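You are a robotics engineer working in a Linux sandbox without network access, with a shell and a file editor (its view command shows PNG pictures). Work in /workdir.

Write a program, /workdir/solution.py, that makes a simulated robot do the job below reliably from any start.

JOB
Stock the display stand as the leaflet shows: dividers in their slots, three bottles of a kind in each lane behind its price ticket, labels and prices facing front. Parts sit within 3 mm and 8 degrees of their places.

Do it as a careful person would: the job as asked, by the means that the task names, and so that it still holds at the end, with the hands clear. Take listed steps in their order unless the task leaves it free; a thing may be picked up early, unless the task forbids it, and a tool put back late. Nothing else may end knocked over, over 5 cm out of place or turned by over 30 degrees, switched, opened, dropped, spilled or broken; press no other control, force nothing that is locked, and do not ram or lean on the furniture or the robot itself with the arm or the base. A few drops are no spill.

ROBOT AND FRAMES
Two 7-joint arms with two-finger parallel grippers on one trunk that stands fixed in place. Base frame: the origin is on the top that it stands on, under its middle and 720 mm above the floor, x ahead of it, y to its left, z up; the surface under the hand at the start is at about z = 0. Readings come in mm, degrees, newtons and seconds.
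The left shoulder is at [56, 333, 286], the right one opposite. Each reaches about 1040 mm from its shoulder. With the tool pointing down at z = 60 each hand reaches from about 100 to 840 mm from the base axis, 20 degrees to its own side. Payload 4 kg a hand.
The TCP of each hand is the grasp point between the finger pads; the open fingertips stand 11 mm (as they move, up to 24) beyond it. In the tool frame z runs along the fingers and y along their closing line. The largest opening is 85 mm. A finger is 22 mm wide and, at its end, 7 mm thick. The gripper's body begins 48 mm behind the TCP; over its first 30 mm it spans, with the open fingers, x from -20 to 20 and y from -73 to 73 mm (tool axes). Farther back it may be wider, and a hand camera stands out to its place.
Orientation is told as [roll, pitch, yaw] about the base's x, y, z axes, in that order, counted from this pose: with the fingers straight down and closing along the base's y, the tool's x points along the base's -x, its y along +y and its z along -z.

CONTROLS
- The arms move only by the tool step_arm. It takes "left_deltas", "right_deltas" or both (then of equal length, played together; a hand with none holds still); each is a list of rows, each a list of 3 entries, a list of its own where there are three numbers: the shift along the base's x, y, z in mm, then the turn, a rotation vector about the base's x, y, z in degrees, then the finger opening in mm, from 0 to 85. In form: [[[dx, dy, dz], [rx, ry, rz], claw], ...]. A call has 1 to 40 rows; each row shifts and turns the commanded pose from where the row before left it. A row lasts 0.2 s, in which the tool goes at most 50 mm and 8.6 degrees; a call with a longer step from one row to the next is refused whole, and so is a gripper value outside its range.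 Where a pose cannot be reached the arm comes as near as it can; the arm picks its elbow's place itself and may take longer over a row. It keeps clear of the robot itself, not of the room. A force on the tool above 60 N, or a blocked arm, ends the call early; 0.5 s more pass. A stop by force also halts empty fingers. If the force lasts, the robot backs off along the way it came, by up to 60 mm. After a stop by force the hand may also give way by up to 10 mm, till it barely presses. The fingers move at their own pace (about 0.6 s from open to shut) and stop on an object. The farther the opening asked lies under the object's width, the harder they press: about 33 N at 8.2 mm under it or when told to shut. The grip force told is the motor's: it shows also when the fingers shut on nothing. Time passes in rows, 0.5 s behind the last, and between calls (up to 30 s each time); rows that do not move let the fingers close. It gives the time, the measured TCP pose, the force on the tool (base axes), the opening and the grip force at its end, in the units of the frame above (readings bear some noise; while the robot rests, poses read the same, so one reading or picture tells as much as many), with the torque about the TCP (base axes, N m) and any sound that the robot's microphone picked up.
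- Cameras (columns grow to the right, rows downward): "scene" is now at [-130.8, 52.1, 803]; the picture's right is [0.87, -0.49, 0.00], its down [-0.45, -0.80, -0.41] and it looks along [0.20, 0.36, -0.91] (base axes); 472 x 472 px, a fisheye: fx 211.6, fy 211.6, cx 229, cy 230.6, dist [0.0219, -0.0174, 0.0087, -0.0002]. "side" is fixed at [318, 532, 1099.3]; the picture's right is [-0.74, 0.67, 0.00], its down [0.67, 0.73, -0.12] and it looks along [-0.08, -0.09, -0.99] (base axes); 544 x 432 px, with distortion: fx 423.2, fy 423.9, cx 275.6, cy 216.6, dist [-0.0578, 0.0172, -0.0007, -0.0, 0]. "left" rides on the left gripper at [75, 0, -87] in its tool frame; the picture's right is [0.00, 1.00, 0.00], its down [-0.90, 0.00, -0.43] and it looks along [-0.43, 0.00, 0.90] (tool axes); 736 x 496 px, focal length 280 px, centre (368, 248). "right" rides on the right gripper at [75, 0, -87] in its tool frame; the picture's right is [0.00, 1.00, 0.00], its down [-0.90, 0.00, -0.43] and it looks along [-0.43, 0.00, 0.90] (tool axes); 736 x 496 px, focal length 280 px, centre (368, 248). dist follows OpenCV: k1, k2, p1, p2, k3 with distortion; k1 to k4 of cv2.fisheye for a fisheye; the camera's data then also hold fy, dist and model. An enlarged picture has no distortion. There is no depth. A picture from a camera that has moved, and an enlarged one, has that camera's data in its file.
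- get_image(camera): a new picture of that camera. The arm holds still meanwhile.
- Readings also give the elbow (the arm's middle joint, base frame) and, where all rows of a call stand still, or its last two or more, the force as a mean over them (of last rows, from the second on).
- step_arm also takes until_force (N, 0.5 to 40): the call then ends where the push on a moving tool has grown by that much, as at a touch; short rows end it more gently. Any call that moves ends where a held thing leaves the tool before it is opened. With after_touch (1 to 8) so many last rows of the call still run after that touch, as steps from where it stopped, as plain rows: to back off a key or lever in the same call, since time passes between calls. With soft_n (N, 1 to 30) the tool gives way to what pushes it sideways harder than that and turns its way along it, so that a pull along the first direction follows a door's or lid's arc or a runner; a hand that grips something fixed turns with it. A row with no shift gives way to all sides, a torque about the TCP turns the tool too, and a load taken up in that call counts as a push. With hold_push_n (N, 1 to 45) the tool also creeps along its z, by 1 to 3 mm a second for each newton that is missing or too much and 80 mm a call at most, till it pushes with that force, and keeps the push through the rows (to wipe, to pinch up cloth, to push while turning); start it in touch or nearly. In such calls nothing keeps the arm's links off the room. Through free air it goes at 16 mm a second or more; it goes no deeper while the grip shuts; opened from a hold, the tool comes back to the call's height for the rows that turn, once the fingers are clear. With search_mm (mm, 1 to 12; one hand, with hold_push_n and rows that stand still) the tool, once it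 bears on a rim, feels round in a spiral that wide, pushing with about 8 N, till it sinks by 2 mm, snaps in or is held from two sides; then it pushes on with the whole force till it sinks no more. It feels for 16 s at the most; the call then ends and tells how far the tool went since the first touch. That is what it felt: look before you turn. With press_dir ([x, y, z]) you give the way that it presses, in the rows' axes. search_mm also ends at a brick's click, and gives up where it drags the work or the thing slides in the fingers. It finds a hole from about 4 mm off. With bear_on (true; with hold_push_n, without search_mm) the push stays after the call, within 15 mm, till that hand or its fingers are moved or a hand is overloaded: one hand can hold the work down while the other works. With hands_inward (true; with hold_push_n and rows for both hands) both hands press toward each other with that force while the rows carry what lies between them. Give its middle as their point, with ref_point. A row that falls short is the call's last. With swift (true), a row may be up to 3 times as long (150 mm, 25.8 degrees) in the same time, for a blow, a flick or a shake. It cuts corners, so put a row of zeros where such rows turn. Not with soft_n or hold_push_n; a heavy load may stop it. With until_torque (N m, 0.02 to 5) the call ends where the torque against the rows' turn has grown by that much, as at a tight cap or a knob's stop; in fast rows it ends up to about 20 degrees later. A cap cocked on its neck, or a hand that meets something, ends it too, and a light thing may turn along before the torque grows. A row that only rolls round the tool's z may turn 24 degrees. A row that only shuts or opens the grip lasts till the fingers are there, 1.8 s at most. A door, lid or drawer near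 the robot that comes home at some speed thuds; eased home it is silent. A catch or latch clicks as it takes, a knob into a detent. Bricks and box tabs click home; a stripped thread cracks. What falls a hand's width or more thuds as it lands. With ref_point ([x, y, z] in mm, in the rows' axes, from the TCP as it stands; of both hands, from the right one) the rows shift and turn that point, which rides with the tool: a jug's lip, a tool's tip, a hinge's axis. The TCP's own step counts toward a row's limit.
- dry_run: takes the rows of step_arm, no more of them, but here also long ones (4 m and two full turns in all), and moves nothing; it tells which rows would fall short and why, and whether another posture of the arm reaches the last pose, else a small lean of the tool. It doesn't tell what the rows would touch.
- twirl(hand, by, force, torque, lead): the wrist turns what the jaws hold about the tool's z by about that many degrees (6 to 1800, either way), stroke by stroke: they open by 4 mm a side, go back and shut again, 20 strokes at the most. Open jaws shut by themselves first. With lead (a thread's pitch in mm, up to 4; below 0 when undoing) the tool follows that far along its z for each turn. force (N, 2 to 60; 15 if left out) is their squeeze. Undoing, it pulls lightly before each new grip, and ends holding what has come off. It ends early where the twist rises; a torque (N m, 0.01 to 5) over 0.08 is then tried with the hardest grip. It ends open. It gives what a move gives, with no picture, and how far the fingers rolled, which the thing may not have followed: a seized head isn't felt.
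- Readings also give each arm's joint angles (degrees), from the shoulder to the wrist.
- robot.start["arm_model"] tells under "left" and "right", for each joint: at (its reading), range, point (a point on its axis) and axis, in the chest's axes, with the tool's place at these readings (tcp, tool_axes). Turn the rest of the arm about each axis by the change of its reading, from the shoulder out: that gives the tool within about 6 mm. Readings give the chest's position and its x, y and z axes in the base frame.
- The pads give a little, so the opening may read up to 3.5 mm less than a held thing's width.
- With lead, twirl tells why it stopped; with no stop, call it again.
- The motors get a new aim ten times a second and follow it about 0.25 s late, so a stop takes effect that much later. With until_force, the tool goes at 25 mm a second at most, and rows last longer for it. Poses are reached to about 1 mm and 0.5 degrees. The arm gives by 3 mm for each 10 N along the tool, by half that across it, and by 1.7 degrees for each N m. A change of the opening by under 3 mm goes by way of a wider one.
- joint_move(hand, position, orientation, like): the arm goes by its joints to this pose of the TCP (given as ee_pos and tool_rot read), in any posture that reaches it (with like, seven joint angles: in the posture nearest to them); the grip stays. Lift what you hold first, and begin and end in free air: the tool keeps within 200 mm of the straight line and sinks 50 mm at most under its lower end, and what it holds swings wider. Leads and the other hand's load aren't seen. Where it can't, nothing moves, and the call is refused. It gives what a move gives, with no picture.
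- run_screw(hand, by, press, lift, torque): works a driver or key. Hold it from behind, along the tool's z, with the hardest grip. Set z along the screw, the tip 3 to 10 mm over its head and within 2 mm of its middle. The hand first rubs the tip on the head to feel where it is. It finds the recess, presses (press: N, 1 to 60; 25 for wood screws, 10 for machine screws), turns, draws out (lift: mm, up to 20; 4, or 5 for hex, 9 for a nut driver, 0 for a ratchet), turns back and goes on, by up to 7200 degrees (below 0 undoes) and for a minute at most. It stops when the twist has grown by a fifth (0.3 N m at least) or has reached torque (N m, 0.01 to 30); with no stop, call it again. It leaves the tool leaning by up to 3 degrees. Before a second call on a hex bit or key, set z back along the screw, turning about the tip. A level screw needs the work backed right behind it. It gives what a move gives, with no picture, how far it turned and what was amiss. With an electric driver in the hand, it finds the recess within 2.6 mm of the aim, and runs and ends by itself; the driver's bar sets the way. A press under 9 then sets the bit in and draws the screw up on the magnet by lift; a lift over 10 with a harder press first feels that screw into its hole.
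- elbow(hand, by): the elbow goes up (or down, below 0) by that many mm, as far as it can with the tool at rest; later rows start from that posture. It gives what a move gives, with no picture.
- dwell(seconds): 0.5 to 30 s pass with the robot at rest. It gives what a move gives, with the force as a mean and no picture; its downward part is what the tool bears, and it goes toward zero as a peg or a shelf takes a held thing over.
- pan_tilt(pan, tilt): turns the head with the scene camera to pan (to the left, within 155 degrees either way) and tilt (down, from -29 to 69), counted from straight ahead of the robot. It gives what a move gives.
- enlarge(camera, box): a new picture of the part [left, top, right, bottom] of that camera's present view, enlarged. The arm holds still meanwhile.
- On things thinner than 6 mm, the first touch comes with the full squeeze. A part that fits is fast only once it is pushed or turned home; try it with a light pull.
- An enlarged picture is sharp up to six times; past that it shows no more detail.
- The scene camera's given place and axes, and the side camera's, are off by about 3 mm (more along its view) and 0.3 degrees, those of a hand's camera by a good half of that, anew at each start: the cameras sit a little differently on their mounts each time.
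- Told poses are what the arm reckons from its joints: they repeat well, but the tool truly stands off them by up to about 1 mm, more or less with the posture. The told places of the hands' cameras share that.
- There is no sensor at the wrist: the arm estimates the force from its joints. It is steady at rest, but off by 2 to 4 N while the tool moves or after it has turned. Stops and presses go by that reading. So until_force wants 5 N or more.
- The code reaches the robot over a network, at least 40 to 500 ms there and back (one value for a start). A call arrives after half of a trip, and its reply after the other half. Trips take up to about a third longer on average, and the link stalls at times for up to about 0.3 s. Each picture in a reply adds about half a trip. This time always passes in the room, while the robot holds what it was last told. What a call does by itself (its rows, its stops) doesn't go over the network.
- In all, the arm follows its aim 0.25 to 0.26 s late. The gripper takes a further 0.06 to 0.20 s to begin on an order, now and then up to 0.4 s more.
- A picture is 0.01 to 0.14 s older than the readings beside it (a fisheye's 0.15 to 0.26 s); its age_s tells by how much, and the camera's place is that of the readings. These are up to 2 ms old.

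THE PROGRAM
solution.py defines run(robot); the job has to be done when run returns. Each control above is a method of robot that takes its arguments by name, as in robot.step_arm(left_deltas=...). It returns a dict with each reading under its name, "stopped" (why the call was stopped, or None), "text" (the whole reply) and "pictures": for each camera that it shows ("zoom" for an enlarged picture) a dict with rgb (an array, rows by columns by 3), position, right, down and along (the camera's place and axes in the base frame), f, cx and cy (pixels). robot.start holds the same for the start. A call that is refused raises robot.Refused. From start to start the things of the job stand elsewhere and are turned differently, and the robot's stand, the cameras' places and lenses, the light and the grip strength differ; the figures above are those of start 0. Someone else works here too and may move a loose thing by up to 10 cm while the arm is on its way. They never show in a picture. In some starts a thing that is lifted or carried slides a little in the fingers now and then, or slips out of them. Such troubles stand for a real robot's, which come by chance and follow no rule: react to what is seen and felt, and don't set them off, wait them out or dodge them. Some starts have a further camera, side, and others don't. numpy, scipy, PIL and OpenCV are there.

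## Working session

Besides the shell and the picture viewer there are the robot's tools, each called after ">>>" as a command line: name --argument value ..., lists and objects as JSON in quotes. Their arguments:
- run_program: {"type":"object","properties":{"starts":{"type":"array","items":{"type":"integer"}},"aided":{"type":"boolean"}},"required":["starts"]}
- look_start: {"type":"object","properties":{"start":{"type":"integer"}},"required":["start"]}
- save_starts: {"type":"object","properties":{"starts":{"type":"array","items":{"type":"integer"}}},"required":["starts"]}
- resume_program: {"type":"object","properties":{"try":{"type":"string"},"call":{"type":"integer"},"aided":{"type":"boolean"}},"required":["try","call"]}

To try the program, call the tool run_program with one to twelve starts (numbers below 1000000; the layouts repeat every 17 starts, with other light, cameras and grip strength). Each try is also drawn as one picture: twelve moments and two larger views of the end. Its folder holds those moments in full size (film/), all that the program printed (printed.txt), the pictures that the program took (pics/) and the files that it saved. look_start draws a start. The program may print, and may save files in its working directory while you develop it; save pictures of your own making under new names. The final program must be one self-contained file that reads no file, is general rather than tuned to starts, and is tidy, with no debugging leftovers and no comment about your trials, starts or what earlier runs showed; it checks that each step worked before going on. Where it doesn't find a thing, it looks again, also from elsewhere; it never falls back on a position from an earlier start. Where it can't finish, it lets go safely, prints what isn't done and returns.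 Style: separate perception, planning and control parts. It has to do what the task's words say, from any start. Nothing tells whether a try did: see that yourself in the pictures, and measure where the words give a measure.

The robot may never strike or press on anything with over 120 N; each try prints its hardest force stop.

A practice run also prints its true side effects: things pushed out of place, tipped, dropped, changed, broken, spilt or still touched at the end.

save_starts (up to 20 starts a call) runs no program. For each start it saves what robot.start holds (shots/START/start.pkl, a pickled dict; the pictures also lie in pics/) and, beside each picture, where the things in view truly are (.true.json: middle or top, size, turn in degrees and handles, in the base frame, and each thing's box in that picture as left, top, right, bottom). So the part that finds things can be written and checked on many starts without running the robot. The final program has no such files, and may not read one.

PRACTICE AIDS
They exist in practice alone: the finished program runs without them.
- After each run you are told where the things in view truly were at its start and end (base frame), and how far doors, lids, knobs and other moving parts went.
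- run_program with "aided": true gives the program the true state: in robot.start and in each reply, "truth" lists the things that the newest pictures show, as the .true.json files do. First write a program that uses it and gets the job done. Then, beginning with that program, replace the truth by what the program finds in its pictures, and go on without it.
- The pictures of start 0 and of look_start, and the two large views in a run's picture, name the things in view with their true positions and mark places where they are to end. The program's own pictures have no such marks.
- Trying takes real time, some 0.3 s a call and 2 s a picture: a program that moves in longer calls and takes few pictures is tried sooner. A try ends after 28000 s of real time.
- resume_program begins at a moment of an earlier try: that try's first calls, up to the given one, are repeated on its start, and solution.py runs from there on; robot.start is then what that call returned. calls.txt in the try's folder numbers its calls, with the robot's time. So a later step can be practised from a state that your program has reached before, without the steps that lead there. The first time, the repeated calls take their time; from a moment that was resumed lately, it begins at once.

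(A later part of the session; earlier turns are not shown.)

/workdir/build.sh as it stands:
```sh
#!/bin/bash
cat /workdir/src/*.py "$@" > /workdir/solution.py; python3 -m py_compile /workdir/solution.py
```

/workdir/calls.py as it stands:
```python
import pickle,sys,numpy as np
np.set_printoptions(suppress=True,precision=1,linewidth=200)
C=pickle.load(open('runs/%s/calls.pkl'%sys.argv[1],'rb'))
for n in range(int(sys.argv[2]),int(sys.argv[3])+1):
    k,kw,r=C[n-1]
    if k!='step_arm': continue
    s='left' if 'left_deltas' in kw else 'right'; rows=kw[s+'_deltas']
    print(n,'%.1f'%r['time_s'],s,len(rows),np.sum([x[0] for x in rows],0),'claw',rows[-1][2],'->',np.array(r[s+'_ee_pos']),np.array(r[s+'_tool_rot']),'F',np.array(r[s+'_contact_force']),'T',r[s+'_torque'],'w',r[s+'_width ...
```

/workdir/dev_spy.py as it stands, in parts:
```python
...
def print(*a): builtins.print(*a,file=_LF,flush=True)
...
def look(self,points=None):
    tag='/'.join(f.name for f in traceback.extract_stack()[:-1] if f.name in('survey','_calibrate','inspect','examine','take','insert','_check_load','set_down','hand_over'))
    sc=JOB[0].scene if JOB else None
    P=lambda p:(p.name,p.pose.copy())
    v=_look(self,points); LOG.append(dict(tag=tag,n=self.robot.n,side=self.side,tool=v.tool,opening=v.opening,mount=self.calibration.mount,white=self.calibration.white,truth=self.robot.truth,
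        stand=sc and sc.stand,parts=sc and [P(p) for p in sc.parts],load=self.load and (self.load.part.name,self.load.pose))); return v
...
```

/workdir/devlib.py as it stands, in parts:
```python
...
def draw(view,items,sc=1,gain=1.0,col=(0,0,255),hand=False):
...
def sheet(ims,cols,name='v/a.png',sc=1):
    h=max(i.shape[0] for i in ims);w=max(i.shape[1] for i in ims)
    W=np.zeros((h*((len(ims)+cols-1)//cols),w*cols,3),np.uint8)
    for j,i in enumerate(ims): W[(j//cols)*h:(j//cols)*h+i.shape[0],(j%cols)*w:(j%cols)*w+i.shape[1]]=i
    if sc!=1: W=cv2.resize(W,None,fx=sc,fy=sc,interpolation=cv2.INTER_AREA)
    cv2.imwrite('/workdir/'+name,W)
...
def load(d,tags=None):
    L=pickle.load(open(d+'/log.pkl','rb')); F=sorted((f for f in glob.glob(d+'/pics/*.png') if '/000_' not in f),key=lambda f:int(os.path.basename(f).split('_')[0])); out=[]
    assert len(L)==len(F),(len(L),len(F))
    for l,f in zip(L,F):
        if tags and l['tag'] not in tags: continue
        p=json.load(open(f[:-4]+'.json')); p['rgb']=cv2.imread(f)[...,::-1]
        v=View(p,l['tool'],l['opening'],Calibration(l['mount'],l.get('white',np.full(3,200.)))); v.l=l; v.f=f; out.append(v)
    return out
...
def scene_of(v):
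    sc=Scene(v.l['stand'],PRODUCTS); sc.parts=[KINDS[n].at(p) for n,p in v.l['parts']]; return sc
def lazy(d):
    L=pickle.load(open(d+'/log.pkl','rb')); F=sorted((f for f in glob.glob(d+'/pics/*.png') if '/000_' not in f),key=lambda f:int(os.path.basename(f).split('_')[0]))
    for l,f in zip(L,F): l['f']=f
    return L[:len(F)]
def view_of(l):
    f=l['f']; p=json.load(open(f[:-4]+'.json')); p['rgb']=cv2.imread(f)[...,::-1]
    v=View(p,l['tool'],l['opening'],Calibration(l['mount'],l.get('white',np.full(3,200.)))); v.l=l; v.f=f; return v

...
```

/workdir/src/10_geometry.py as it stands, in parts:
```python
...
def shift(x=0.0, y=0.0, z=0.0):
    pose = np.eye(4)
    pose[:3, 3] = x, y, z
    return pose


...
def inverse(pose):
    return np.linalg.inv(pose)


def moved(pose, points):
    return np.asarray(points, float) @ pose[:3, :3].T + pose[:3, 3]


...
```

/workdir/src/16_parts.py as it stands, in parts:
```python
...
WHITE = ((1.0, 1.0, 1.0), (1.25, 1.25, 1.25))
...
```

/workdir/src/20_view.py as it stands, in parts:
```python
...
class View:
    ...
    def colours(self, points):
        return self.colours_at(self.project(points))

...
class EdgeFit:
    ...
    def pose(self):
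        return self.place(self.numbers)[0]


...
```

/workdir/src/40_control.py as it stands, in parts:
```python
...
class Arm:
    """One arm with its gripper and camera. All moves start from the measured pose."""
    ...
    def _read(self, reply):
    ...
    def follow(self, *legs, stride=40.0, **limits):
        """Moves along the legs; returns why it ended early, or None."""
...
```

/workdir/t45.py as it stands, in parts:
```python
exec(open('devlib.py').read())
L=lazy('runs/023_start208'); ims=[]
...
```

View /workdir/v/a.png

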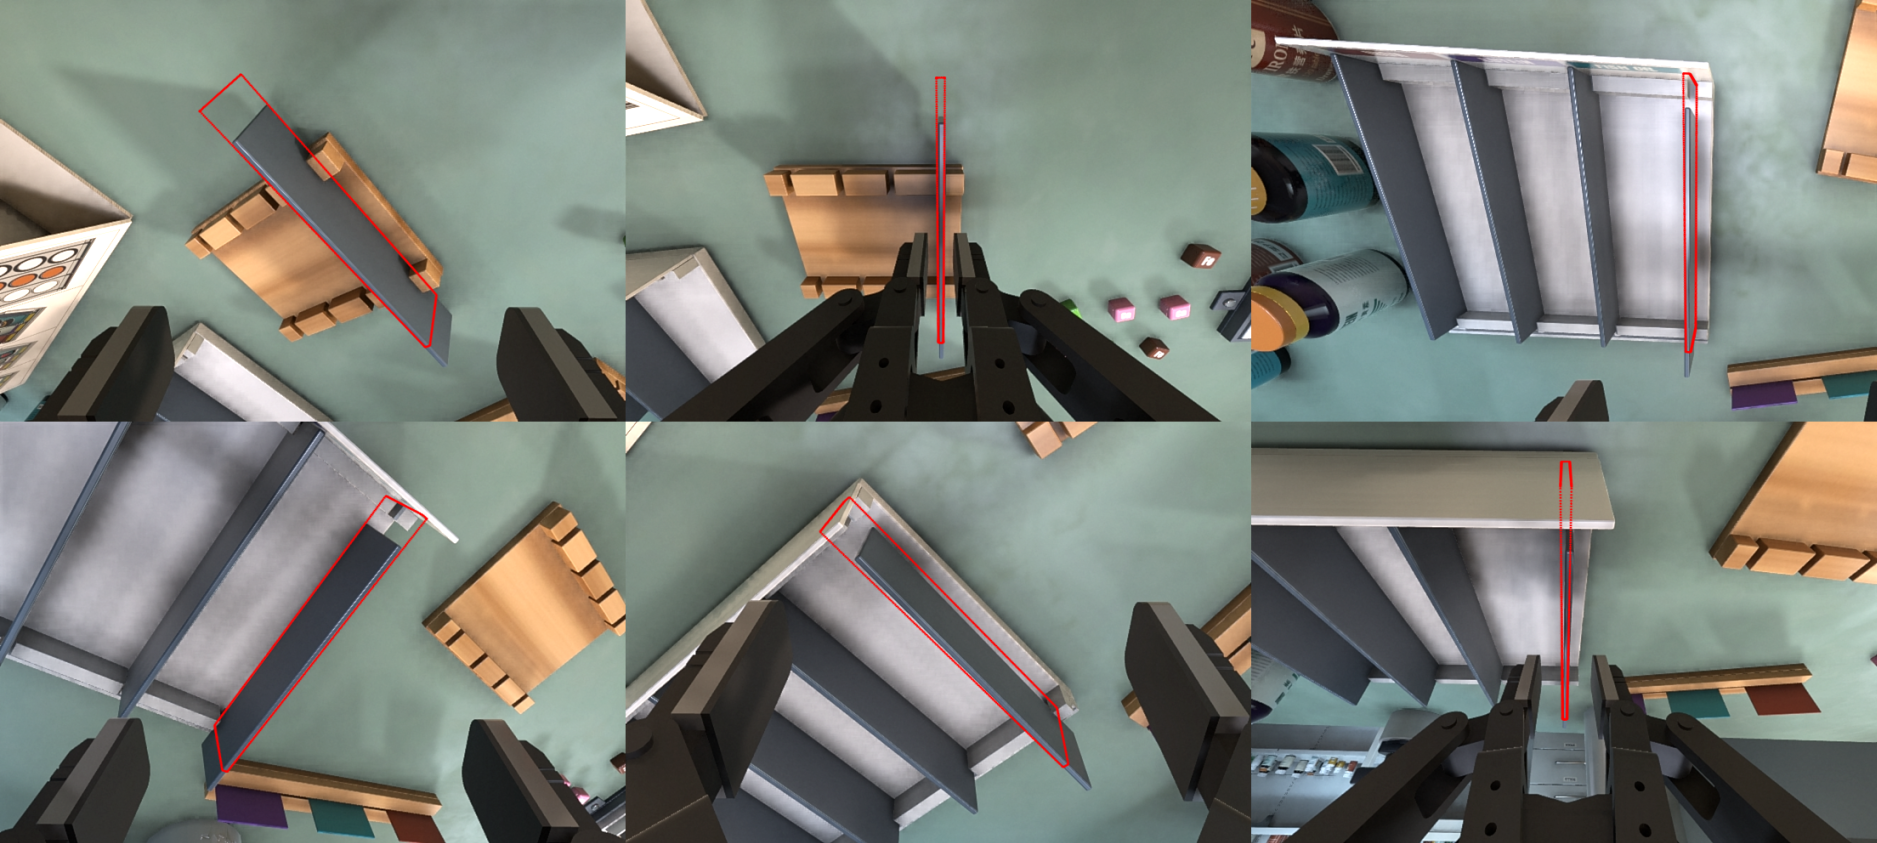

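```bash
cd /workdir && cat > sb.sh <<'E'
#!/bin/bash
# sb.sh RUN PATTERN [lines before] [after]
grep -v '   jm\|   stand' runs/${1/_/_start}/log.txt | grep -m1 -B${3:-6} -A${4:-0} "$2" | sed 's/ cpu[0-9]*//; s/0.0\/0/0/g; s/the force on the tool changed.*/touch/; s/  */ /g; s/array//g' | cut -c1-${W:-130}; echo --
E
chmod +x sb.sh; ./sb.sh 023_208 "did not get hold" 7; ./sb.sh 023_208 "not where it was" 3; ./sb.sh 023_208 "no spot" 4; ./sb.sh 023_222 "does not look" 7; ./sb.sh 023_245 "slipped" 3 48
```

```text
 can_take True left lutein ticket [ 165. -313. 29.] g85 w60/72 lean60 regrasp twist 6.1
 measure True lutein ticket 1 [ 1.3 -1.1 -0.1] sup 0.87 terr [ 0.9 -0. -0.2] yaw 0 tilt 0/0
 measure True lutein ticket 2 [ 0.1 0. -0. ] sup 0.89 terr [ 0.9 -0. -0.3] yaw 0 tilt 0/0
 ! 487 ["stopped in row 5 (left hand): touch
 ! 488 ["stopped in row 4 (left hand): touch
 ! 489 ["stopped in row 3 (left hand): touch
 ! 490 ["stopped in row 3 (left hand): touch
Setback: the left hand did not get hold of the lutein ticket
--
== [856 1511s] fish oil bottle 15
 can_take True right fish oil bottle [145. 184. 47.] g165 w39/47 lean15 direct twist 2.1
 measure False fish oil bottle 1 [0. 0. 0.] sup 0.67 terr [-0.4 0.8 0.1] yaw -1 tilt 0/0
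Setback: the fish oil bottle is not where it was
--
 ! 1044 ["stopped in row 4 (left hand): touch
Setback: the divider does not go into its place
 slide [0. 0.] [ 0.1 -0. 0. ] sup 0.78 terr [25.9 2. 12. ] yaw -0 tilt 0/4
 rest [1047 1820s] False
Setback: there is no spot for the divider
--
 release [358 530s] [ 0.47 -0.05 -0.94] [2.2, -0.9, -1.2]
 measure False lutein bottle 3 [0. 0. 0.] sup 0.36 terr [-3.8 67.1 4.2] yaw -2 tilt 0/0
 measure False lutein bottle 3 [0. 0. 0.] sup 0.40 terr [-3.8 67.1 4.2] yaw -2 tilt 0/0
INSPECT [370 544s] False 0 0 0 0 0 0 0 0.6/1 - 0.7/1 - - - - - - 
 true 0.7/0 1.4/0 1.1/0 1.3/0 0.7/0 0.3/0 0.7/0 0.4/1 - 2.3/2 - - - - - -
 label 0.7 19
 label 1.1 12
Setback: the stand does not look as it should
--
 measure True divider 1 [-0.5 1.9 0.1] sup 0.74 terr [-1.5 0.8 0.7] yaw 0 tilt 0/0
 measure True divider 2 [ 0.4 0.1 -0.3] sup 0.77 terr [-1.1 0.9 0.4] yaw 0 tilt 0/0
 ! 101 ['stopped in row 11 (left hand): the held thing left the tool; the commanded pose is now the measured one']
Setback: the divider slipped out of the left hand
survey [138 304s]
INSPECT [148 325s] True 0 - - - - - - - - - - - - - - - 
 true 0.7/0 - 16.0/90 - - - - - - - - - - - - -
surveyed [148 325s] [] 
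 divider [384. 327. 49.] terr [ 0.3 -1.1 1.1] yaw -9 tilt 88/87 
 TRUE lane divider [384.0, 328.0, 48.0] tilt 87
== [148 325s] divider 1
 can_take True left divider [384. 327. 49.] g150 w44/62 lean90 regrasp twist 2.7
 measure True divider 1 [-1.2 -1.3 -3.8] sup 0.98 terr [-0.9 -2.4 -2.7] yaw -10 tilt 93/87
 measure True divider 2 [0.8 2.3 3.1] sup 0.74 terr [-0.1 -0.1 0.4] yaw -9 tilt 92/87
 can_take True right divider [384. 328. 48.] g199 w44/62 lean90 regrasp twist 0.3
 measure True divider 1 [ 0.3 1.4 -0.9] sup 0.98 terr [ 0.2 1.3 -0.6] yaw -9 tilt 92/87
 measure True divider 2 [-1.1 -1.4 1.6] sup 0.85 terr [-0.9 -0.2 1.1] yaw -10 tilt 91/87
 can_take True right divider [383. 328. 49.] g199 w44/62 lean90 regrasp twist 9.5
 measure True divider 3 [ 0.3 0.6 -0.5] sup 0.91 terr [-0.5 0.4 0.5] yaw -9 tilt 92/87
Setback: the right hand did not get hold of the divider
survey [213 509s]
INSPECT [222 526s] True 0 - - - - - - - - - - - - - - - 
 true 0.7/0 - 10.2/89 - - - - - - - - - - - - -
surveyed [222 526s] [] 
 divider [375. 314. 47.] terr [-0.4 -1.5 1.5] yaw 0 tilt 89/90 
 TRUE lane divider [375.0, 316.0, 46.0] tilt 90
== [222 526s] divider 1
 can_take True right divider [375. 314. 47.] g181 w44/62 lean90 regrasp twist 3.2
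 measure True divider 1 [ 2.8 3.1 -3.2] sup 0.95 terr [ 2.4 1.6 -1.7] yaw -0 tilt 84/90
 measure True divider 2 [-3.2 -1.6 3.7] sup 0.93 terr [-0.8 -0. 2. ] yaw 0 tilt 85/90
 can_take True right divider [374. 316. 48.] g181 w44/62 lean90 regrasp twist 38.7
 measure True divider 3 [ 1.1 0.5 -1.9] sup 0.96 terr [0.2 0.5 0.2] yaw 0 tilt 89/90
 handover [240 601s] right ('g49 w4/14 lean0', ([337., -59., 326.]))
 measure True divider 1 [ 0.6 1. -1. ] sup 0.98 terr [ 1.6 -1.7 0.6] yaw 3 tilt 27/147
 can_take True left divider [335. -48. 344.] g49 w4/14 lean0 regrasp twist 44.4
 measure True divider 2 [-1. -0.2 3. ] sup 0.92 terr [ 0.6 -1.9 3.5] yaw 3 tilt 28/147
 slide [-1.6 0. ] [0.4 0. 0. ] sup 0.73 terr [-0.2 0.5 2.9] yaw 1 tilt 1/179
 slide [-2.4 0. ] [0.2 0. 0. ] sup 0.86 terr [-1.6 0.3 1.9] yaw 0 tilt 0/180
 ! 267 ["stopped in row 13 (left hand): touch
 ! 268 ["stopped in row 2 (left hand): touch
 release [268 664s] [-0.28 0.37 2.29] [-4.2, 0.3, 2.1]
== [271 669s] divider 2
 can_take True left divider [390. 98. 30.] g22 w4/14 lean0 direct twist 0.8
 measure True divider 1 [ 0.2 2.2 -0.4] sup 0.88 terr [-1.4 1.3 -0.1] yaw -0 tilt 0/0
 measure True divider 2 [-0. -0.2 0.2] sup 0.77 terr [-1.4 1.1 0.1] yaw 0 tilt 0/0
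 slide [-0.6 0. ] [0.6 0. 0.1] sup 0.82 terr [-0.9 -0. 0.6] yaw 0 tilt 0/0
 slide [-0.2 0. ] [0.1 0. 0. ] sup 0.90 terr [-1.6 0.9 -0.5] yaw -0 tilt 0/0
 release [293 700s] [ 0.6 0.03 -0.1 ] [-4.5, -0.5, 1.7]
== [296 705s] divider 3
 can_take True right divider [402. 134. 30.] g22 w4/14 lean0 direct twist 4.3
 measure True divider 1 [ 2.3 -1.1 -0.3] sup 0.95 terr [ 0.8 -0.4 -0.6] yaw -0 tilt 0/0
 measure True divider 2 [0.1 0.8 1.3] sup 0.92 terr [0.9 0.4 0.7] yaw 0 tilt 0/0
--
```

```bash
cd /workdir && cat > t46.py <<'E'
# t46.py run:n[:x,y,z] ... pictures at/after call n with the nearest known part drawn
exec(open('devlib.py').read())
ims=[]
for a in sys.argv[1:]:
    d,n,*t=a.split(':'); L=lazy('runs/'+d.replace('_','_start')); l=next(l for l in L if l['n']>=int(n)); v=view_of(l); items=[]
    if t: sc=scene_of(v); p=min(sc.parts,key=lambda p:np.linalg.norm(p.middle-np.array(t[0].split(','),float))); items=[(p.shape,p.pose)]
    print(l['n'],l['tag'],v.white,t and p.is_bottle and v.colours(moved(p.pose,[[0,0,p.shape.height]]))/v.white)
    ims.append(draw(v,items,gain=float(os.environ.get('G',1))))
sheet(ims,int(os.environ.get('C',3)),sc=float(os.environ.get('S',0.8)))
E
python3 t46.py 023_208:857:145,184,47 023_208:484:165,-313,29 023_222:362:418,45,65 023_222:369:418,45,65 023_245:223 023_245:241
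```

```text
864 examine [200.   197.06 204.65] [[1.04 1.13 1.19]]
485 take [192.17 200.55 216.38] False
364 inspect [227.62 222.71 225.54] [[0.19 0.22 0.26]]
370 inspect [227.62 222.71 225.54] [[0.99 0.95 0.88]]
229 examine [261.47 273.55 279.08] []
245 hand_over/examine [239.41 249.92 251.43] []
```

View /workdir/v/a.png

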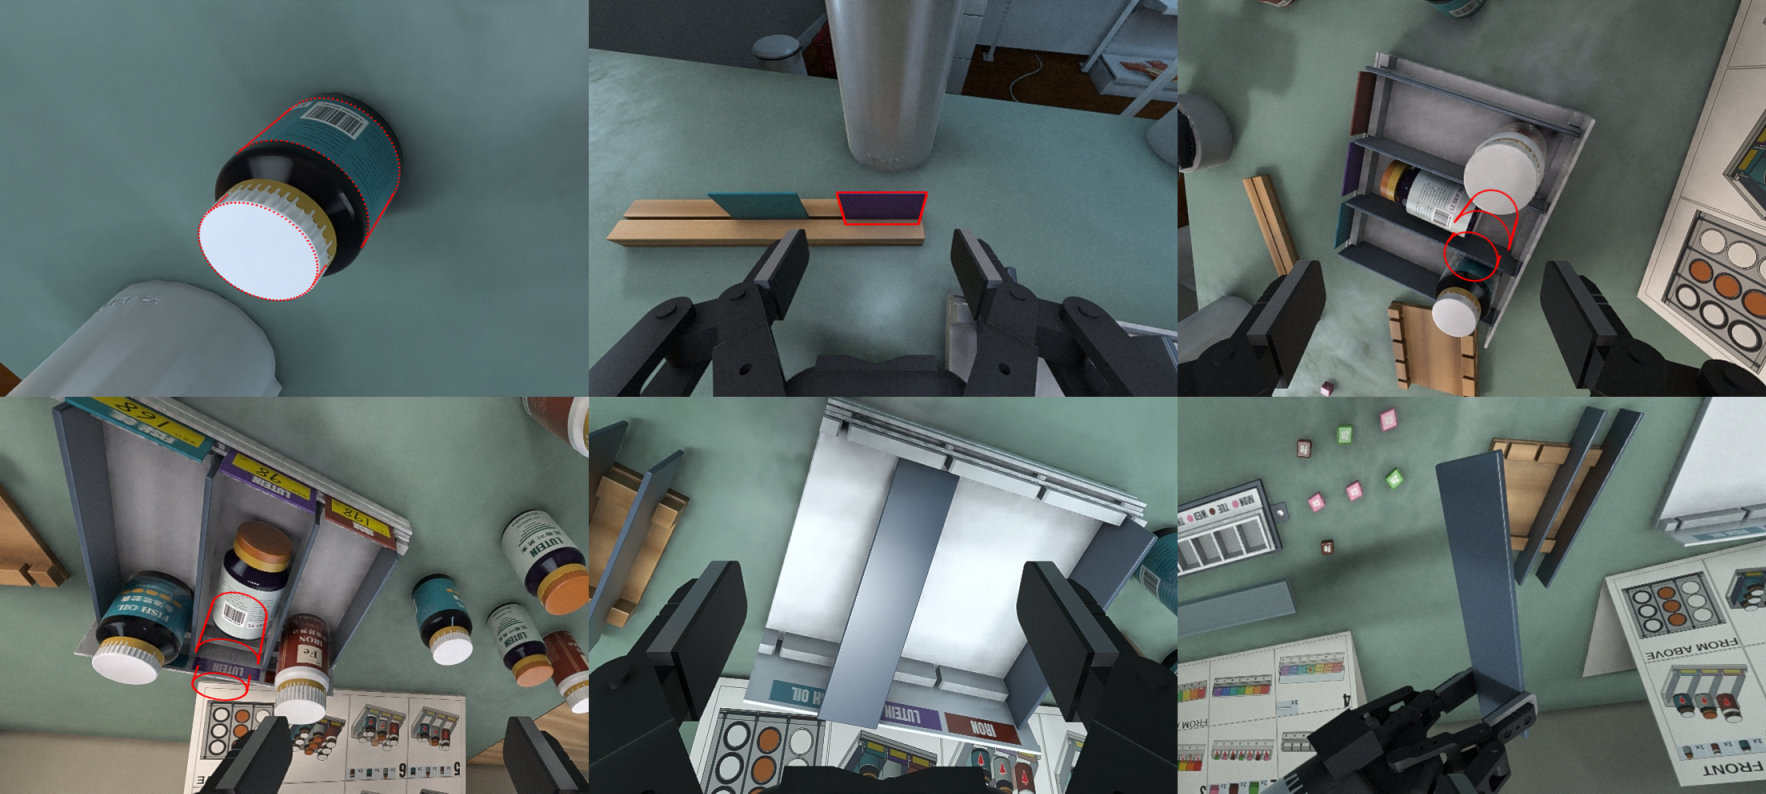

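```bash
cd /workdir && ./sb.sh 023_222 "lutein bottle 8" 0 14; python3 calls.py 023_start222 328 340 | cut -c1-170;  python3 calls.py 023_start208 486 491 | cut -c1-150
```

```text
== [281 423s] lutein bottle 8
 can_take True left lutein bottle [416. 411. 51.] g4 w41/49 lean0 direct twist 44.8
 measure True lutein bottle 1 [ 1.1 0. -0.2] sup 0.82 terr [15.2 88.7 3.9] yaw 69 tilt 0/0
 label 1.8 14
 measure True lutein bottle 1 [-0.7 0.2 -0. ] sup 0.92 terr [14.4 88.9 3.9] yaw 71 tilt 0/0
 label 4.5 8
 in hand [-0.5 0.4 -0.1] sup 0.74 w 40.7 terr [ 0.5 -65.5 125.5] yaw 1 tilt 0/0
 label 6.9 2
 in hand [0.5 0.2 0.4] sup 0.73 w 40.3 terr [ -0.6 -67.5 28.4] yaw -1 tilt 0/0
 release [301 456s] [ 0.07 0.06 -0.43] [0.7, 2.0, 0.9]
== [304 460s] fish oil bottle 9
 can_take True left fish oil bottle [402. 324. 47.] g4 w39/47 lean0 direct twist 1.2
 measure True fish oil bottle 1 [-1. 0.2 0.2] sup 0.70 terr [-1.3 1.7 0.6] yaw -0 tilt 0/0
 label -1.3 22
 measure True fish oil bottle 1 [ 0.5 -2.3 0.1] sup 0.90 terr [-0.8 -0.6 0.6] yaw -1 tilt 0/0
--
329 494.9 left 5 [-34.4 112.7  84. ] claw 85.0 -> [386.6  91.  241. ] [   0.4   -0.2 -117.8] F [ 1.4 -1.3 -1. ] T [0.2, -0.04, -0.25] w 84.7 
332 497.3 left 8 [ -17.2 -184.1   -9.8] claw 85.0 -> [368.9 -94.4 230.5] [  -0.4    0.2 -168.5] F [ 0.9 -0.9 -0.5] T [0.22, 0.32, -0.19] w 84.7 
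335 503.2 left 25 [-122.5  135.6  -19.1] claw 85.0 -> [247.3  42.3 212.1] [ -1.3 -19.9   4.1] F [-2.1 -2.1  0.3] T [0.01, -0.44, -0.01] w 84.7 
486 835.4 left 1 [-13.5  -2.   -7.2] claw 77.40227193214957 -> [ 202.8 -305.8   62.8] [ 1.  60.3 14.1] F [ 0.4 -0.3  5.9] T [0.37, -0.24, -0.05] w 77.
487 837.0 left 7 [-25.   -5.5 -18. ] claw 77.40227193214957 -> [ 191.3 -310.7   60.7] [ 1.1 59.8 14.5] F [-0.7 -1.   2.4] T [0.2, -0.2, -0.12] w 77.3 
488 838.6 left 5 [-13.5  -0.6 -15.9] claw 77.40227193214957 -> [ 182.7 -311.    57.1] [ 1.1 59.8 14.2] F [-0.4 -1.4  1.2] T [0.24, 0.17, 0.03] w 77.3 
489 840.0 left 3 [ -4.9  -0.2 -12.3] claw 77.40227193214957 -> [ 181.  -312.8   56.4] [ 0.8 59.9 14. ] F [-1.5 -0.7  2.6] T [0.25, 0.04, -0.08] w 77.3
490 841.4 left 3 [ -3.2   1.6 -11.6] claw 77.40227193214957 -> [ 180.7 -312.8   56.6] [ 0.  60.  13.4] F [-0.8 -0.4  3.2] T [0.23, -0.02, 0.08] w 77.3
491 842.5 left 1 [0. 0. 0.] claw 83.3 -> [ 181.5 -311.5   57.5] [ 0.  60.2 13.2] F [-1.4 -0.2  5.9] T [0.31, -0.25, 0.05] w 83.3 
```

```bash
cd /workdir && python3 calls.py 023_start222 299 307 | cut -c1-150; S=0.6 C=3 python3 t46.py 023_222:295 023_222:299 023_222:305 023_222:314 023_222:318 023_222:329
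```

```text
300 453.4 left 2 [-0.3 -0.9 -9.3] claw 0.0 -> [417.3  45.  145. ] [ -0.3  -0.1 -93. ] F [-1.6 -2.2 -0.9] T [0.24, -0.14, 0.31] w 40.3 
301 456.5 left 13 [  0.2  -1.  -25.4] claw 0.0 -> [417.6  43.2 119.9] [ -0.1   0.4 -92.5] F [0.7 2.  0.9] T [-0.15, 0.03, -0.3] w 40.3 
302 457.8 left 1 [0. 0. 0.] claw 42.599999999999994 -> [417.5  43.1 119.8] [ -0.1   0.4 -92.5] F [-0.3  1.8 -0.2] T [-0.24, -0.1, -0.25] w 42.6 
303 458.8 left 1 [0. 0. 0.] claw 49.0 -> [417.4  43.1 119.7] [ -0.1   0.4 -92.5] F [-0.7  2.4 -0.6] T [-0.39, -0.18, -0.21] w 49.8 
304 460.1 left 4 [ 0.1 -0.3 45. ] claw 49.0 -> [417.5  42.7 164.7] [ -0.1   0.4 -92.5] F [ 1.2  1.9 -1.1] T [-0.22, 0.23, -0.47] w 49.8 
296 insert/_check_load [227.62 222.71 225.54] []
299 insert/_check_load [227.62 222.71 225.54] []
309 examine [227.62 222.71 225.54] []
319 insert/_check_load [227.62 222.71 225.54] []
319 insert/_check_load [227.62 222.71 225.54] []
330 inspect [227.62 222.71 225.54] []
```

View /workdir/v/a.png

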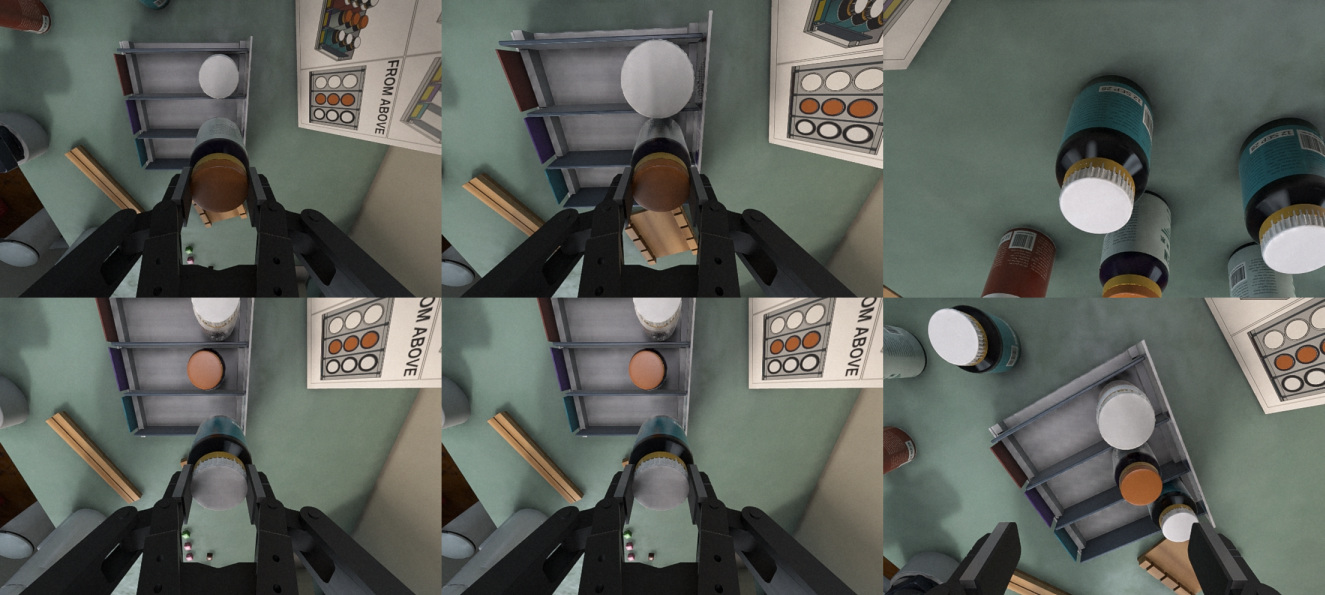

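```bash
cd /workdir && ./sb.sh 023_222 "INSPECT .336" 0 18; python3 calls.py 023_start222 347 363 | cut -c1-150
```

```text
INSPECT [336 503s] True 0 0 0 0 0 0 0 0.5/0 13.2/0 0.5/0 - - - - - - 
 true 0.7/0 1.4/0 1.1/0 1.3/0 0.7/0 0.3/0 0.7/0 0.4/1 - 2.3/2 - - - - - -
 label -1.0 18
 label 5.6 19
 label 1.2 14
== [339 503s] lutein bottle 8
 can_take True left lutein bottle [405. 46. 66.] g4 w41/49 lean0 direct twist 40.1
 measure True lutein bottle 1 [-0.3 -1. -0.3] sup 0.84 terr [-13.9 -67.4 -5.7] yaw 5 tilt 0/0
 measure True lutein bottle 1 [-0.1 1.1 -0.1] sup 0.86 terr [-14. -66.4 -5.8] yaw 5 tilt 0/0
 label -0.4 2
 in hand [-0.9 0.8 0.6] sup 0.76 w 40.7 terr [ -0.6 -69.5 54.2] yaw -1 tilt 0/0
 label 0.5 2
 in hand [0.1 0. 0.2] sup 0.79 w 40.7 terr [ -0.7 -67.1 27.4] yaw -1 tilt 0/0
 release [358 530s] [ 0.47 -0.05 -0.94] [2.2, -0.9, -1.2]
 measure False lutein bottle 3 [0. 0. 0.] sup 0.36 terr [-3.8 67.1 4.2] yaw -2 tilt 0/0
 measure False lutein bottle 3 [0. 0. 0.] sup 0.40 terr [-3.8 67.1 4.2] yaw -2 tilt 0/0
INSPECT [370 544s] False 0 0 0 0 0 0 0 0.6/1 - 0.7/1 - - - - - - 
 true 0.7/0 1.4/0 1.1/0 1.3/0 0.7/0 0.3/0 0.7/0 0.4/1 - 2.3/2 - - - - - -
 label 0.7 19
--
347 516.4 left 1 [  0.8   1.7 -14.9] claw 63.0 -> [405.   46.4 149.3] [  0.3  -0.1 -85.3] F [ 0.3 -1.2  0.6] T [0.14, 0.05, -0.1] w 62.7 
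348 518.3 left 7 [  0.1  -0.8 -30.1] claw 63.0 -> [405.2  45.5 119.2] [ -0.1   0.  -85. ] F [-1.2 -0.3  1.4] T [-0.09, -0.28, 0.12] w 62.7 
349 520.0 left 1 [0. 0. 0.] claw 0.0 -> [405.2  45.4 119.4] [ -0.1   0.  -85. ] F [-1.2  0.4 -0.2] T [-0.13, -0.24, 0.06] w 40.7 
350 521.4 left 4 [ 0.  0. 25.] claw 0.0 -> [406.2  45.8 143.9] [ -0.1   0.  -85. ] F [-1.3 -1.3 -2.7] T [0.13, -0.05, -0.12] w 40.7 
352 522.5 left 2 [12.4 -2.1 36. ] claw 0.0 -> [417.8  43.2 180. ] [ -0.2   0.  -90.8] F [-1.4  0.  -1.2] T [-0.13, -0.22, -0.17] w 40.7 
354 523.4 left 1 [-0.1  1.7  0. ] claw 0.0 -> [418.   44.6 179.9] [ -0.1   0.  -90.7] F [-0.7  0.2 -1.1] T [-0.18, -0.28, -0.2] w 40.7 
355 525.2 left 6 [ -0.3   0.3 -26.2] claw 0.0 -> [417.2  45.6 153.4] [  0.3  -0.1 -90.7] F [ 1.3 -1.5 -0.6] T [0.28, 0.39, 0.43] w 40.7 
357 526.3 left 2 [ 0.2 -1.  -8.3] claw 0.0 -> [417.   44.4 145.4] [  0.    0.5 -90.3] F [-2.6  2.5  1.5] T [-0.27, -0.34, -0.12] w 40.7 
358 529.5 left 13 [  0.4   0.3 -26. ] claw 0.0 -> [417.6  44.8 119.2] [ -0.2  -0.3 -90.6] F [ 2.2 -0.9 -1.2] T [-0.07, 0.35, -0.03] w 40.7 
359 530.7 left 1 [0. 0. 0.] claw 43.0 -> [417.6  44.8 119. ] [ -0.2  -0.3 -90.6] F [ 2.6 -1.5 -1.5] T [0.08, 0.39, -0.06] w 43.7 
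360 531.7 left 1 [0. 0. 0.] claw 49.0 -> [417.7  44.8 118.9] [ -0.2  -0.3 -91.1] F [ 2.3 -0.6 -2.4] T [-0.04, 0.28, -0.05] w 49.8 
361 533.0 left 4 [ 0.2  0.2 45. ] claw 49.0 -> [417.   44.9 164.1] [ -0.2  -0.3 -91.1] F [ 0.5 -1.  -3.1] T [-0.12, -0.14, -0.22] w 49.8 
363 535.1 left 5 [ 0.  50.6 69.2] claw 85.0 -> [417.1  95.3 233.8] [-19.5   4.6 -76.7] F [ 1.  -1.2 -4. ] T [0.0, 0.32, -0.28] w 85.1 
```

```bash
cd /workdir
cat > dev_x.py <<'E'


def run(robot):
    import pickle
    arm=Arm(robot,'left'); arm.claw=0.0; home=arm.pose.copy(); R=[]; rng=np.random.default_rng(1)
    def where():
        r=arm._read(robot.step_arm(left_deltas=[[[0,0,0],[0,0,0],arm.claw]]))
        t=min((t for t in r['truth'] if 'bottle' in t['name']),key=lambda t:np.linalg.norm(t['centre'][:2]-home[:2,3]))
        return np.r_[moved(inverse(arm.pose),t['centre'])[:2],t['tilt'],arm.opening].round(1).tolist()
    arm.look()
    V={'A':(2.3,),'B':(1.1,),'C':(-1.5,1.7),'D':(2.3,5.4),'E':(),'F':(-0.3,3)}
    for i in range(108):
        k='ABCDEF'[i%6]; arm.claw=0.0
        arm.follow([arm.pose]); arm.follow([shift(z=4)@home],[shift(z=rng.uniform(-0.5,0.5))@home],stride=4)
        w=arm.opening; rec=[]
        for d in V[k]+(8.5,): arm.claw=w+d; rec.append(where())
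        R.append((k,w,rec)); print(k,w,rec)
        if abs(rec[-1][1])>2.2 and i<40: arm.look()
    pickle.dump(R,open('x.pkl','wb'))
E
./build.sh dev_x.py
```

```text
(no output)
```

>>> resume_program --try "019_start102" --call 364 --aided true

```text
start 102: the program ran to its end; ended at 1200 s after 472 calls; force stops 0; side effects: none; picture: runs/024_start102/film.png
truly, at the start (base frame, mm): display stand middle [293.0, 356.0, 37.0], turned -91.0 degrees; lane divider middle [367.0, 188.0, 30.0], turned -89.0 degrees; lane divider middle [368.0, 152.0, 30.0], turned -89.0 degrees; lane divider middle [369.0, 116.0, 30.0], turned -89.0 degrees; lane divider middle [369.0, 80.0, 30.0], turned -89.0 degrees; price ticket middle [169.0, 0.0, 29.0], turned -73.0 degrees; price ticket middle [118.0, 169.0, 29.0], turned -73.0 degrees; price ticket middle [143.0, 84.0, 29.0], turned -73.0 degrees; sealed lutein bottle middle [232.0, 544.0, 51.0], turned -58.0 degrees; sealed iron bottle middle [109.0, 597.0, 57.0], turned -163.0 degrees; sealed fish oil bottle middle [213.0, 628.0, 47.0], turned -79.0 degrees; sealed fish oil bottle middle [334.0, 527.0, 47.0], turned -126.0 degrees; sealed lutein bottle middle [331.0, 627.0, 51.0], turned -29.0 degrees; sealed iron bottle middle [320.0, 713.0, 57.0], turned -82.0 degrees; sealed iron bottle middle [442.0, 531.0, 57.0], turned -27.0 degrees; sealed fish oil bottle middle [414.0, 635.0, 47.0], turned -176.0 degrees
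truly, at the end (base frame, mm): display stand middle [293.0, 356.0, 37.0], turned -91.0 degrees; lane divider middle [297.0, 322.0, 36.0], turned -91.0 degrees; lane divider middle [298.0, 390.0, 36.0], turned -91.0 degrees; lane divider middle [299.0, 458.0, 36.0], turned -91.0 degrees; lane divider middle [296.0, 254.0, 36.0], turned 89.0 degrees; price ticket middle [198.0, 426.0, 35.0], turned -91.0 degrees; price ticket middle [197.0, 358.0, 35.0], turned -91.0 degrees; price ticket middle [197.0, 289.0, 35.0], turned -91.0 degrees; sealed lutein bottle middle [232.0, 544.0, 51.0], turned -58.0 degrees; sealed iron bottle middle [109.0, 597.0, 57.0], turned -163.0 degrees; sealed fish oil bottle middle [213.0, 628.0, 47.0], turned -79.0 degrees; sealed fish oil bottle middle [334.0, 527.0, 47.0], turned -126.0 degrees; sealed lutein bottle middle [348.0, 355.0, 65.0], turned -91.0 degrees; sealed iron bottle middle [351.0, 423.0, 71.0], turned -90.0 degrees; sealed iron bottle middle [442.0, 531.0, 57.0], turned -27.0 degrees; sealed fish oil bottle middle [349.0, 286.0, 61.0], turned -100.0 degrees
0.0, 41.6], [-0.8, 0.1, 0.0, 44.4], [-0.8, 0.1, 0.0, 47.6]]
E 39.2 [[-0.9, 1.7, 0.0, 47.6]]
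F 39.6 [[-0.3, -0.5, 0.0, 39.6], [-0.3, -1.4, 0.0, 42.4], [-0.3, -3.5, 0.0, 48.4]]
A 39.2 [[0.2, 0.8, 0.0, 41.6], [0.2, 0.8, 0.0, 47.6]]
B 39.2 [[0.0, 1.0, 0.0, 40.8], [-0.7, 0.6, 0.0, 47.6]]
C 39.6 [[-0.1, 0.2, 0.0, 39.6], [-0.4, -1.1, 0.0, 41.2], [-0.4, -1.1, 0.0, 48.0]]
D 39.2 [[-0.7, 0.9, 0.0, 41.6], [-0.7, 0.9, 0.0, 44.4], [-0.7, 0.9, 0.0, 47.6]]
E 39.6 [[-0.7, -0.4, 0.0, 48.4]]
F 39.6 [[-0.9, 0.3, 0.0, 40.0], [-0.9, 0.3, 0.0, 42.8], [-0.9, 0.3, 0.0, 48.0]]
A 39.2 [[-0.7, -1.6, 0.0, 41.6], [-0.8, -4.5, 1.0, 47.6]]
B 39.6 [[0.3, 0.0, 0.0, 40.8], [-0.0, 0.2, 0.0, 48.0]]
C 39.6 [[0.1, 0.5, 0.0, 39.6], [-0.3, -0.8, 0.0, 41.6], [-0.3, -0.8, 0.0, 48.4]]
D 39.2 [[-0.0, 1.0, 0.0, 41.6], [-0.0, 1.0, 0.0, 44.4], [-0.0, 1.0, 0.0, 47.6]]
E 39.2 [[-1.0, 2.4, 0.0, 47.6]]
F 39.6 [[-0.4, 0.1, 0.0, 39.6], [-0.4, 0.1, 0.0, 42.4], [-0.4, 0.1, 0.0, 48.4]]
A 39.2 [[-0.3, 1.6, 0.0, 41.6], [-0.3, 1.6, 0.0, 47.6]]
B 39.2 [[-1.1, 0.9, 0.0, 40.8], [-1.1, 1.0, 0.0, 47.6]]
C 39.6 [[-0.6, -0.5, 0.0, 39.6], [-0.7, -0.4, 0.0, 41.2], [-0.7, -0.5, 0.0, 48.0]]
D 39.6 [[-0.3, 1.6, 0.0, 42.4], [-0.2, 1.6, 0.0, 45.6], [-0.2, 1.6, 0.0, 48.4]]
E 39.6 [[-0.1, 0.0, 0.0, 48.4]]
F 39.6 [[-0.6, -0.4, 0.0, 39.6], [-0.6, -0.3, 0.0, 42.4], [-0.6, -0.3, 0.0, 48.4]]
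A 39.6 [[-0.2, -1.1, 0.0, 42.4], [-0.2, -1.1, 0.0, 48.4]]
B 39.2 [[-0.2, 0.5, 0.0, 40.4], [-0.2, 0.6, 0.0, 47.6]]
C 39.2 [[0.1, 0.0, 0.0, 39.6], [-0.9, 0.1, 0.0, 41.2], [-0.9, 0.1, 0.0, 47.2]]
D 39.2 [[-0.1, 0.8, 0.0, 41.6], [-0.1, 0.8, 0.0, 44.4], [-0.4, 1.2, 0.0, 47.6]]
E 39.2 [[-0.9, -1.1, 0.0, 47.6]]
F 39.2 [[-0.3, 0.3, 0.0, 39.6], [0.2, 1.1, 0.0, 42.4], [0.2, 1.1, 0.0, 47.2]]
A 39.2 [[0.2, 1.0, 0.0, 41.6], [0.2, 1.3, 0.0, 47.6]]
B 39.2 [[-0.3, 0.2, 0.0, 40.4], [-0.3, 0.3, 0.0, 47.6]]
C 39.6 [[-0.1, -0.0, 0.0, 39.6], [-0.1, -0.0, 0.0, 41.6], [-0.1, -0.0, 0.0, 48.8]]
D 39.6 [[-0.8, -0.3, 0.0, 41.6], [-0.8, -0.3, 0.0, 44.8], [-0.8, -0.3, 0.0, 48.8]]
E 39.6 [[-0.4, -0.0, 0.0, 48.8]]
F 39.6 [[-0.4, -0.0, 0.0, 39.6], [-0.4, -0.0, 0.0, 42.4], [-0.4, 0.1, 0.0, 48.4]]
A 39.6 [[-0.5, 0.6, 0.0, 41.6], [-0.5, 0.6, 0.0, 48.8]]
B 39.6 [[-1.1, 0.9, 0.0, 40.4], [-1.1, 0.9, 0.0, 48.4]]
C 39.6 [[-0.2, 0.2, 0.0, 39.6], [-0.2, -1.0, 0.0, 41.2], [-0.3, -1.0, 0.0, 48.4]]
D 39.2 [[-0.6, 1.0, 0.0, 41.2], [-0.6, 0.8, 0.0, 44.4], [-0.6, 0.9, 0.0, 47.2]]
E 39.2 [[-1.2, -4.7, 0.0, 47.6]]
F 39.6 [[-0.5, -0.7, 0.0, 39.6], [-0.5, -1.6, 0.0, 42.4], [-0.5, -3.7, 0.0, 48.4]]
```

```bash
cd /workdir && python3 - <<'E'
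import pickle,glob
R=pickle.load(open('runs/024_start102/x.pkl','rb'))
for k in 'ABCDEF': print(k,*['%4.1f'%r[2][-1][1] for r in R if r[0]==k])
print(sorted(glob.glob('runs/024_start102/pics/*.png')))
E
```

```text
A -3.0  1.1 -0.6 -4.6 -0.9  0.7 -1.5 -0.6  2.2  0.9 -3.8  0.0  0.8 -4.5  1.6 -1.1  1.3  0.6
B  1.3 -1.7  0.4  0.8 -0.2 -0.2  0.1 -0.4  0.9 -0.3  0.3  0.9  0.6  0.2  1.0  0.6  0.3  0.9
C -0.3 -0.4  0.6  0.8 -1.2  1.1  0.7  0.1  0.5 -0.9 -0.4 -0.8 -1.1 -0.8 -0.5  0.1 -0.0 -1.0
D -1.4  0.6  0.7  1.3 -0.7 -0.1  0.0 -1.2 -0.2  0.9  2.1  0.1  0.9  1.0  1.6  1.2 -0.3  0.9
E  1.3 -0.1  1.9 -1.5 -2.1  2.1  1.1  1.4  2.1 -1.2  1.8  1.7 -0.4  2.4  0.0 -1.1 -0.0 -4.7
F  0.6 -0.5 -0.0  0.1  0.2 -0.1 -0.0 -0.5 -0.6 -0.4 -0.4 -3.5  0.3  0.1 -0.3  1.1  0.1 -3.7
['runs/024_start102/pics/408_left.png', 'runs/024_start102/pics/409_left.png', 'runs/024_start102/pics/414_left.png', 'runs/024_start102/pics/496_left.png']
```

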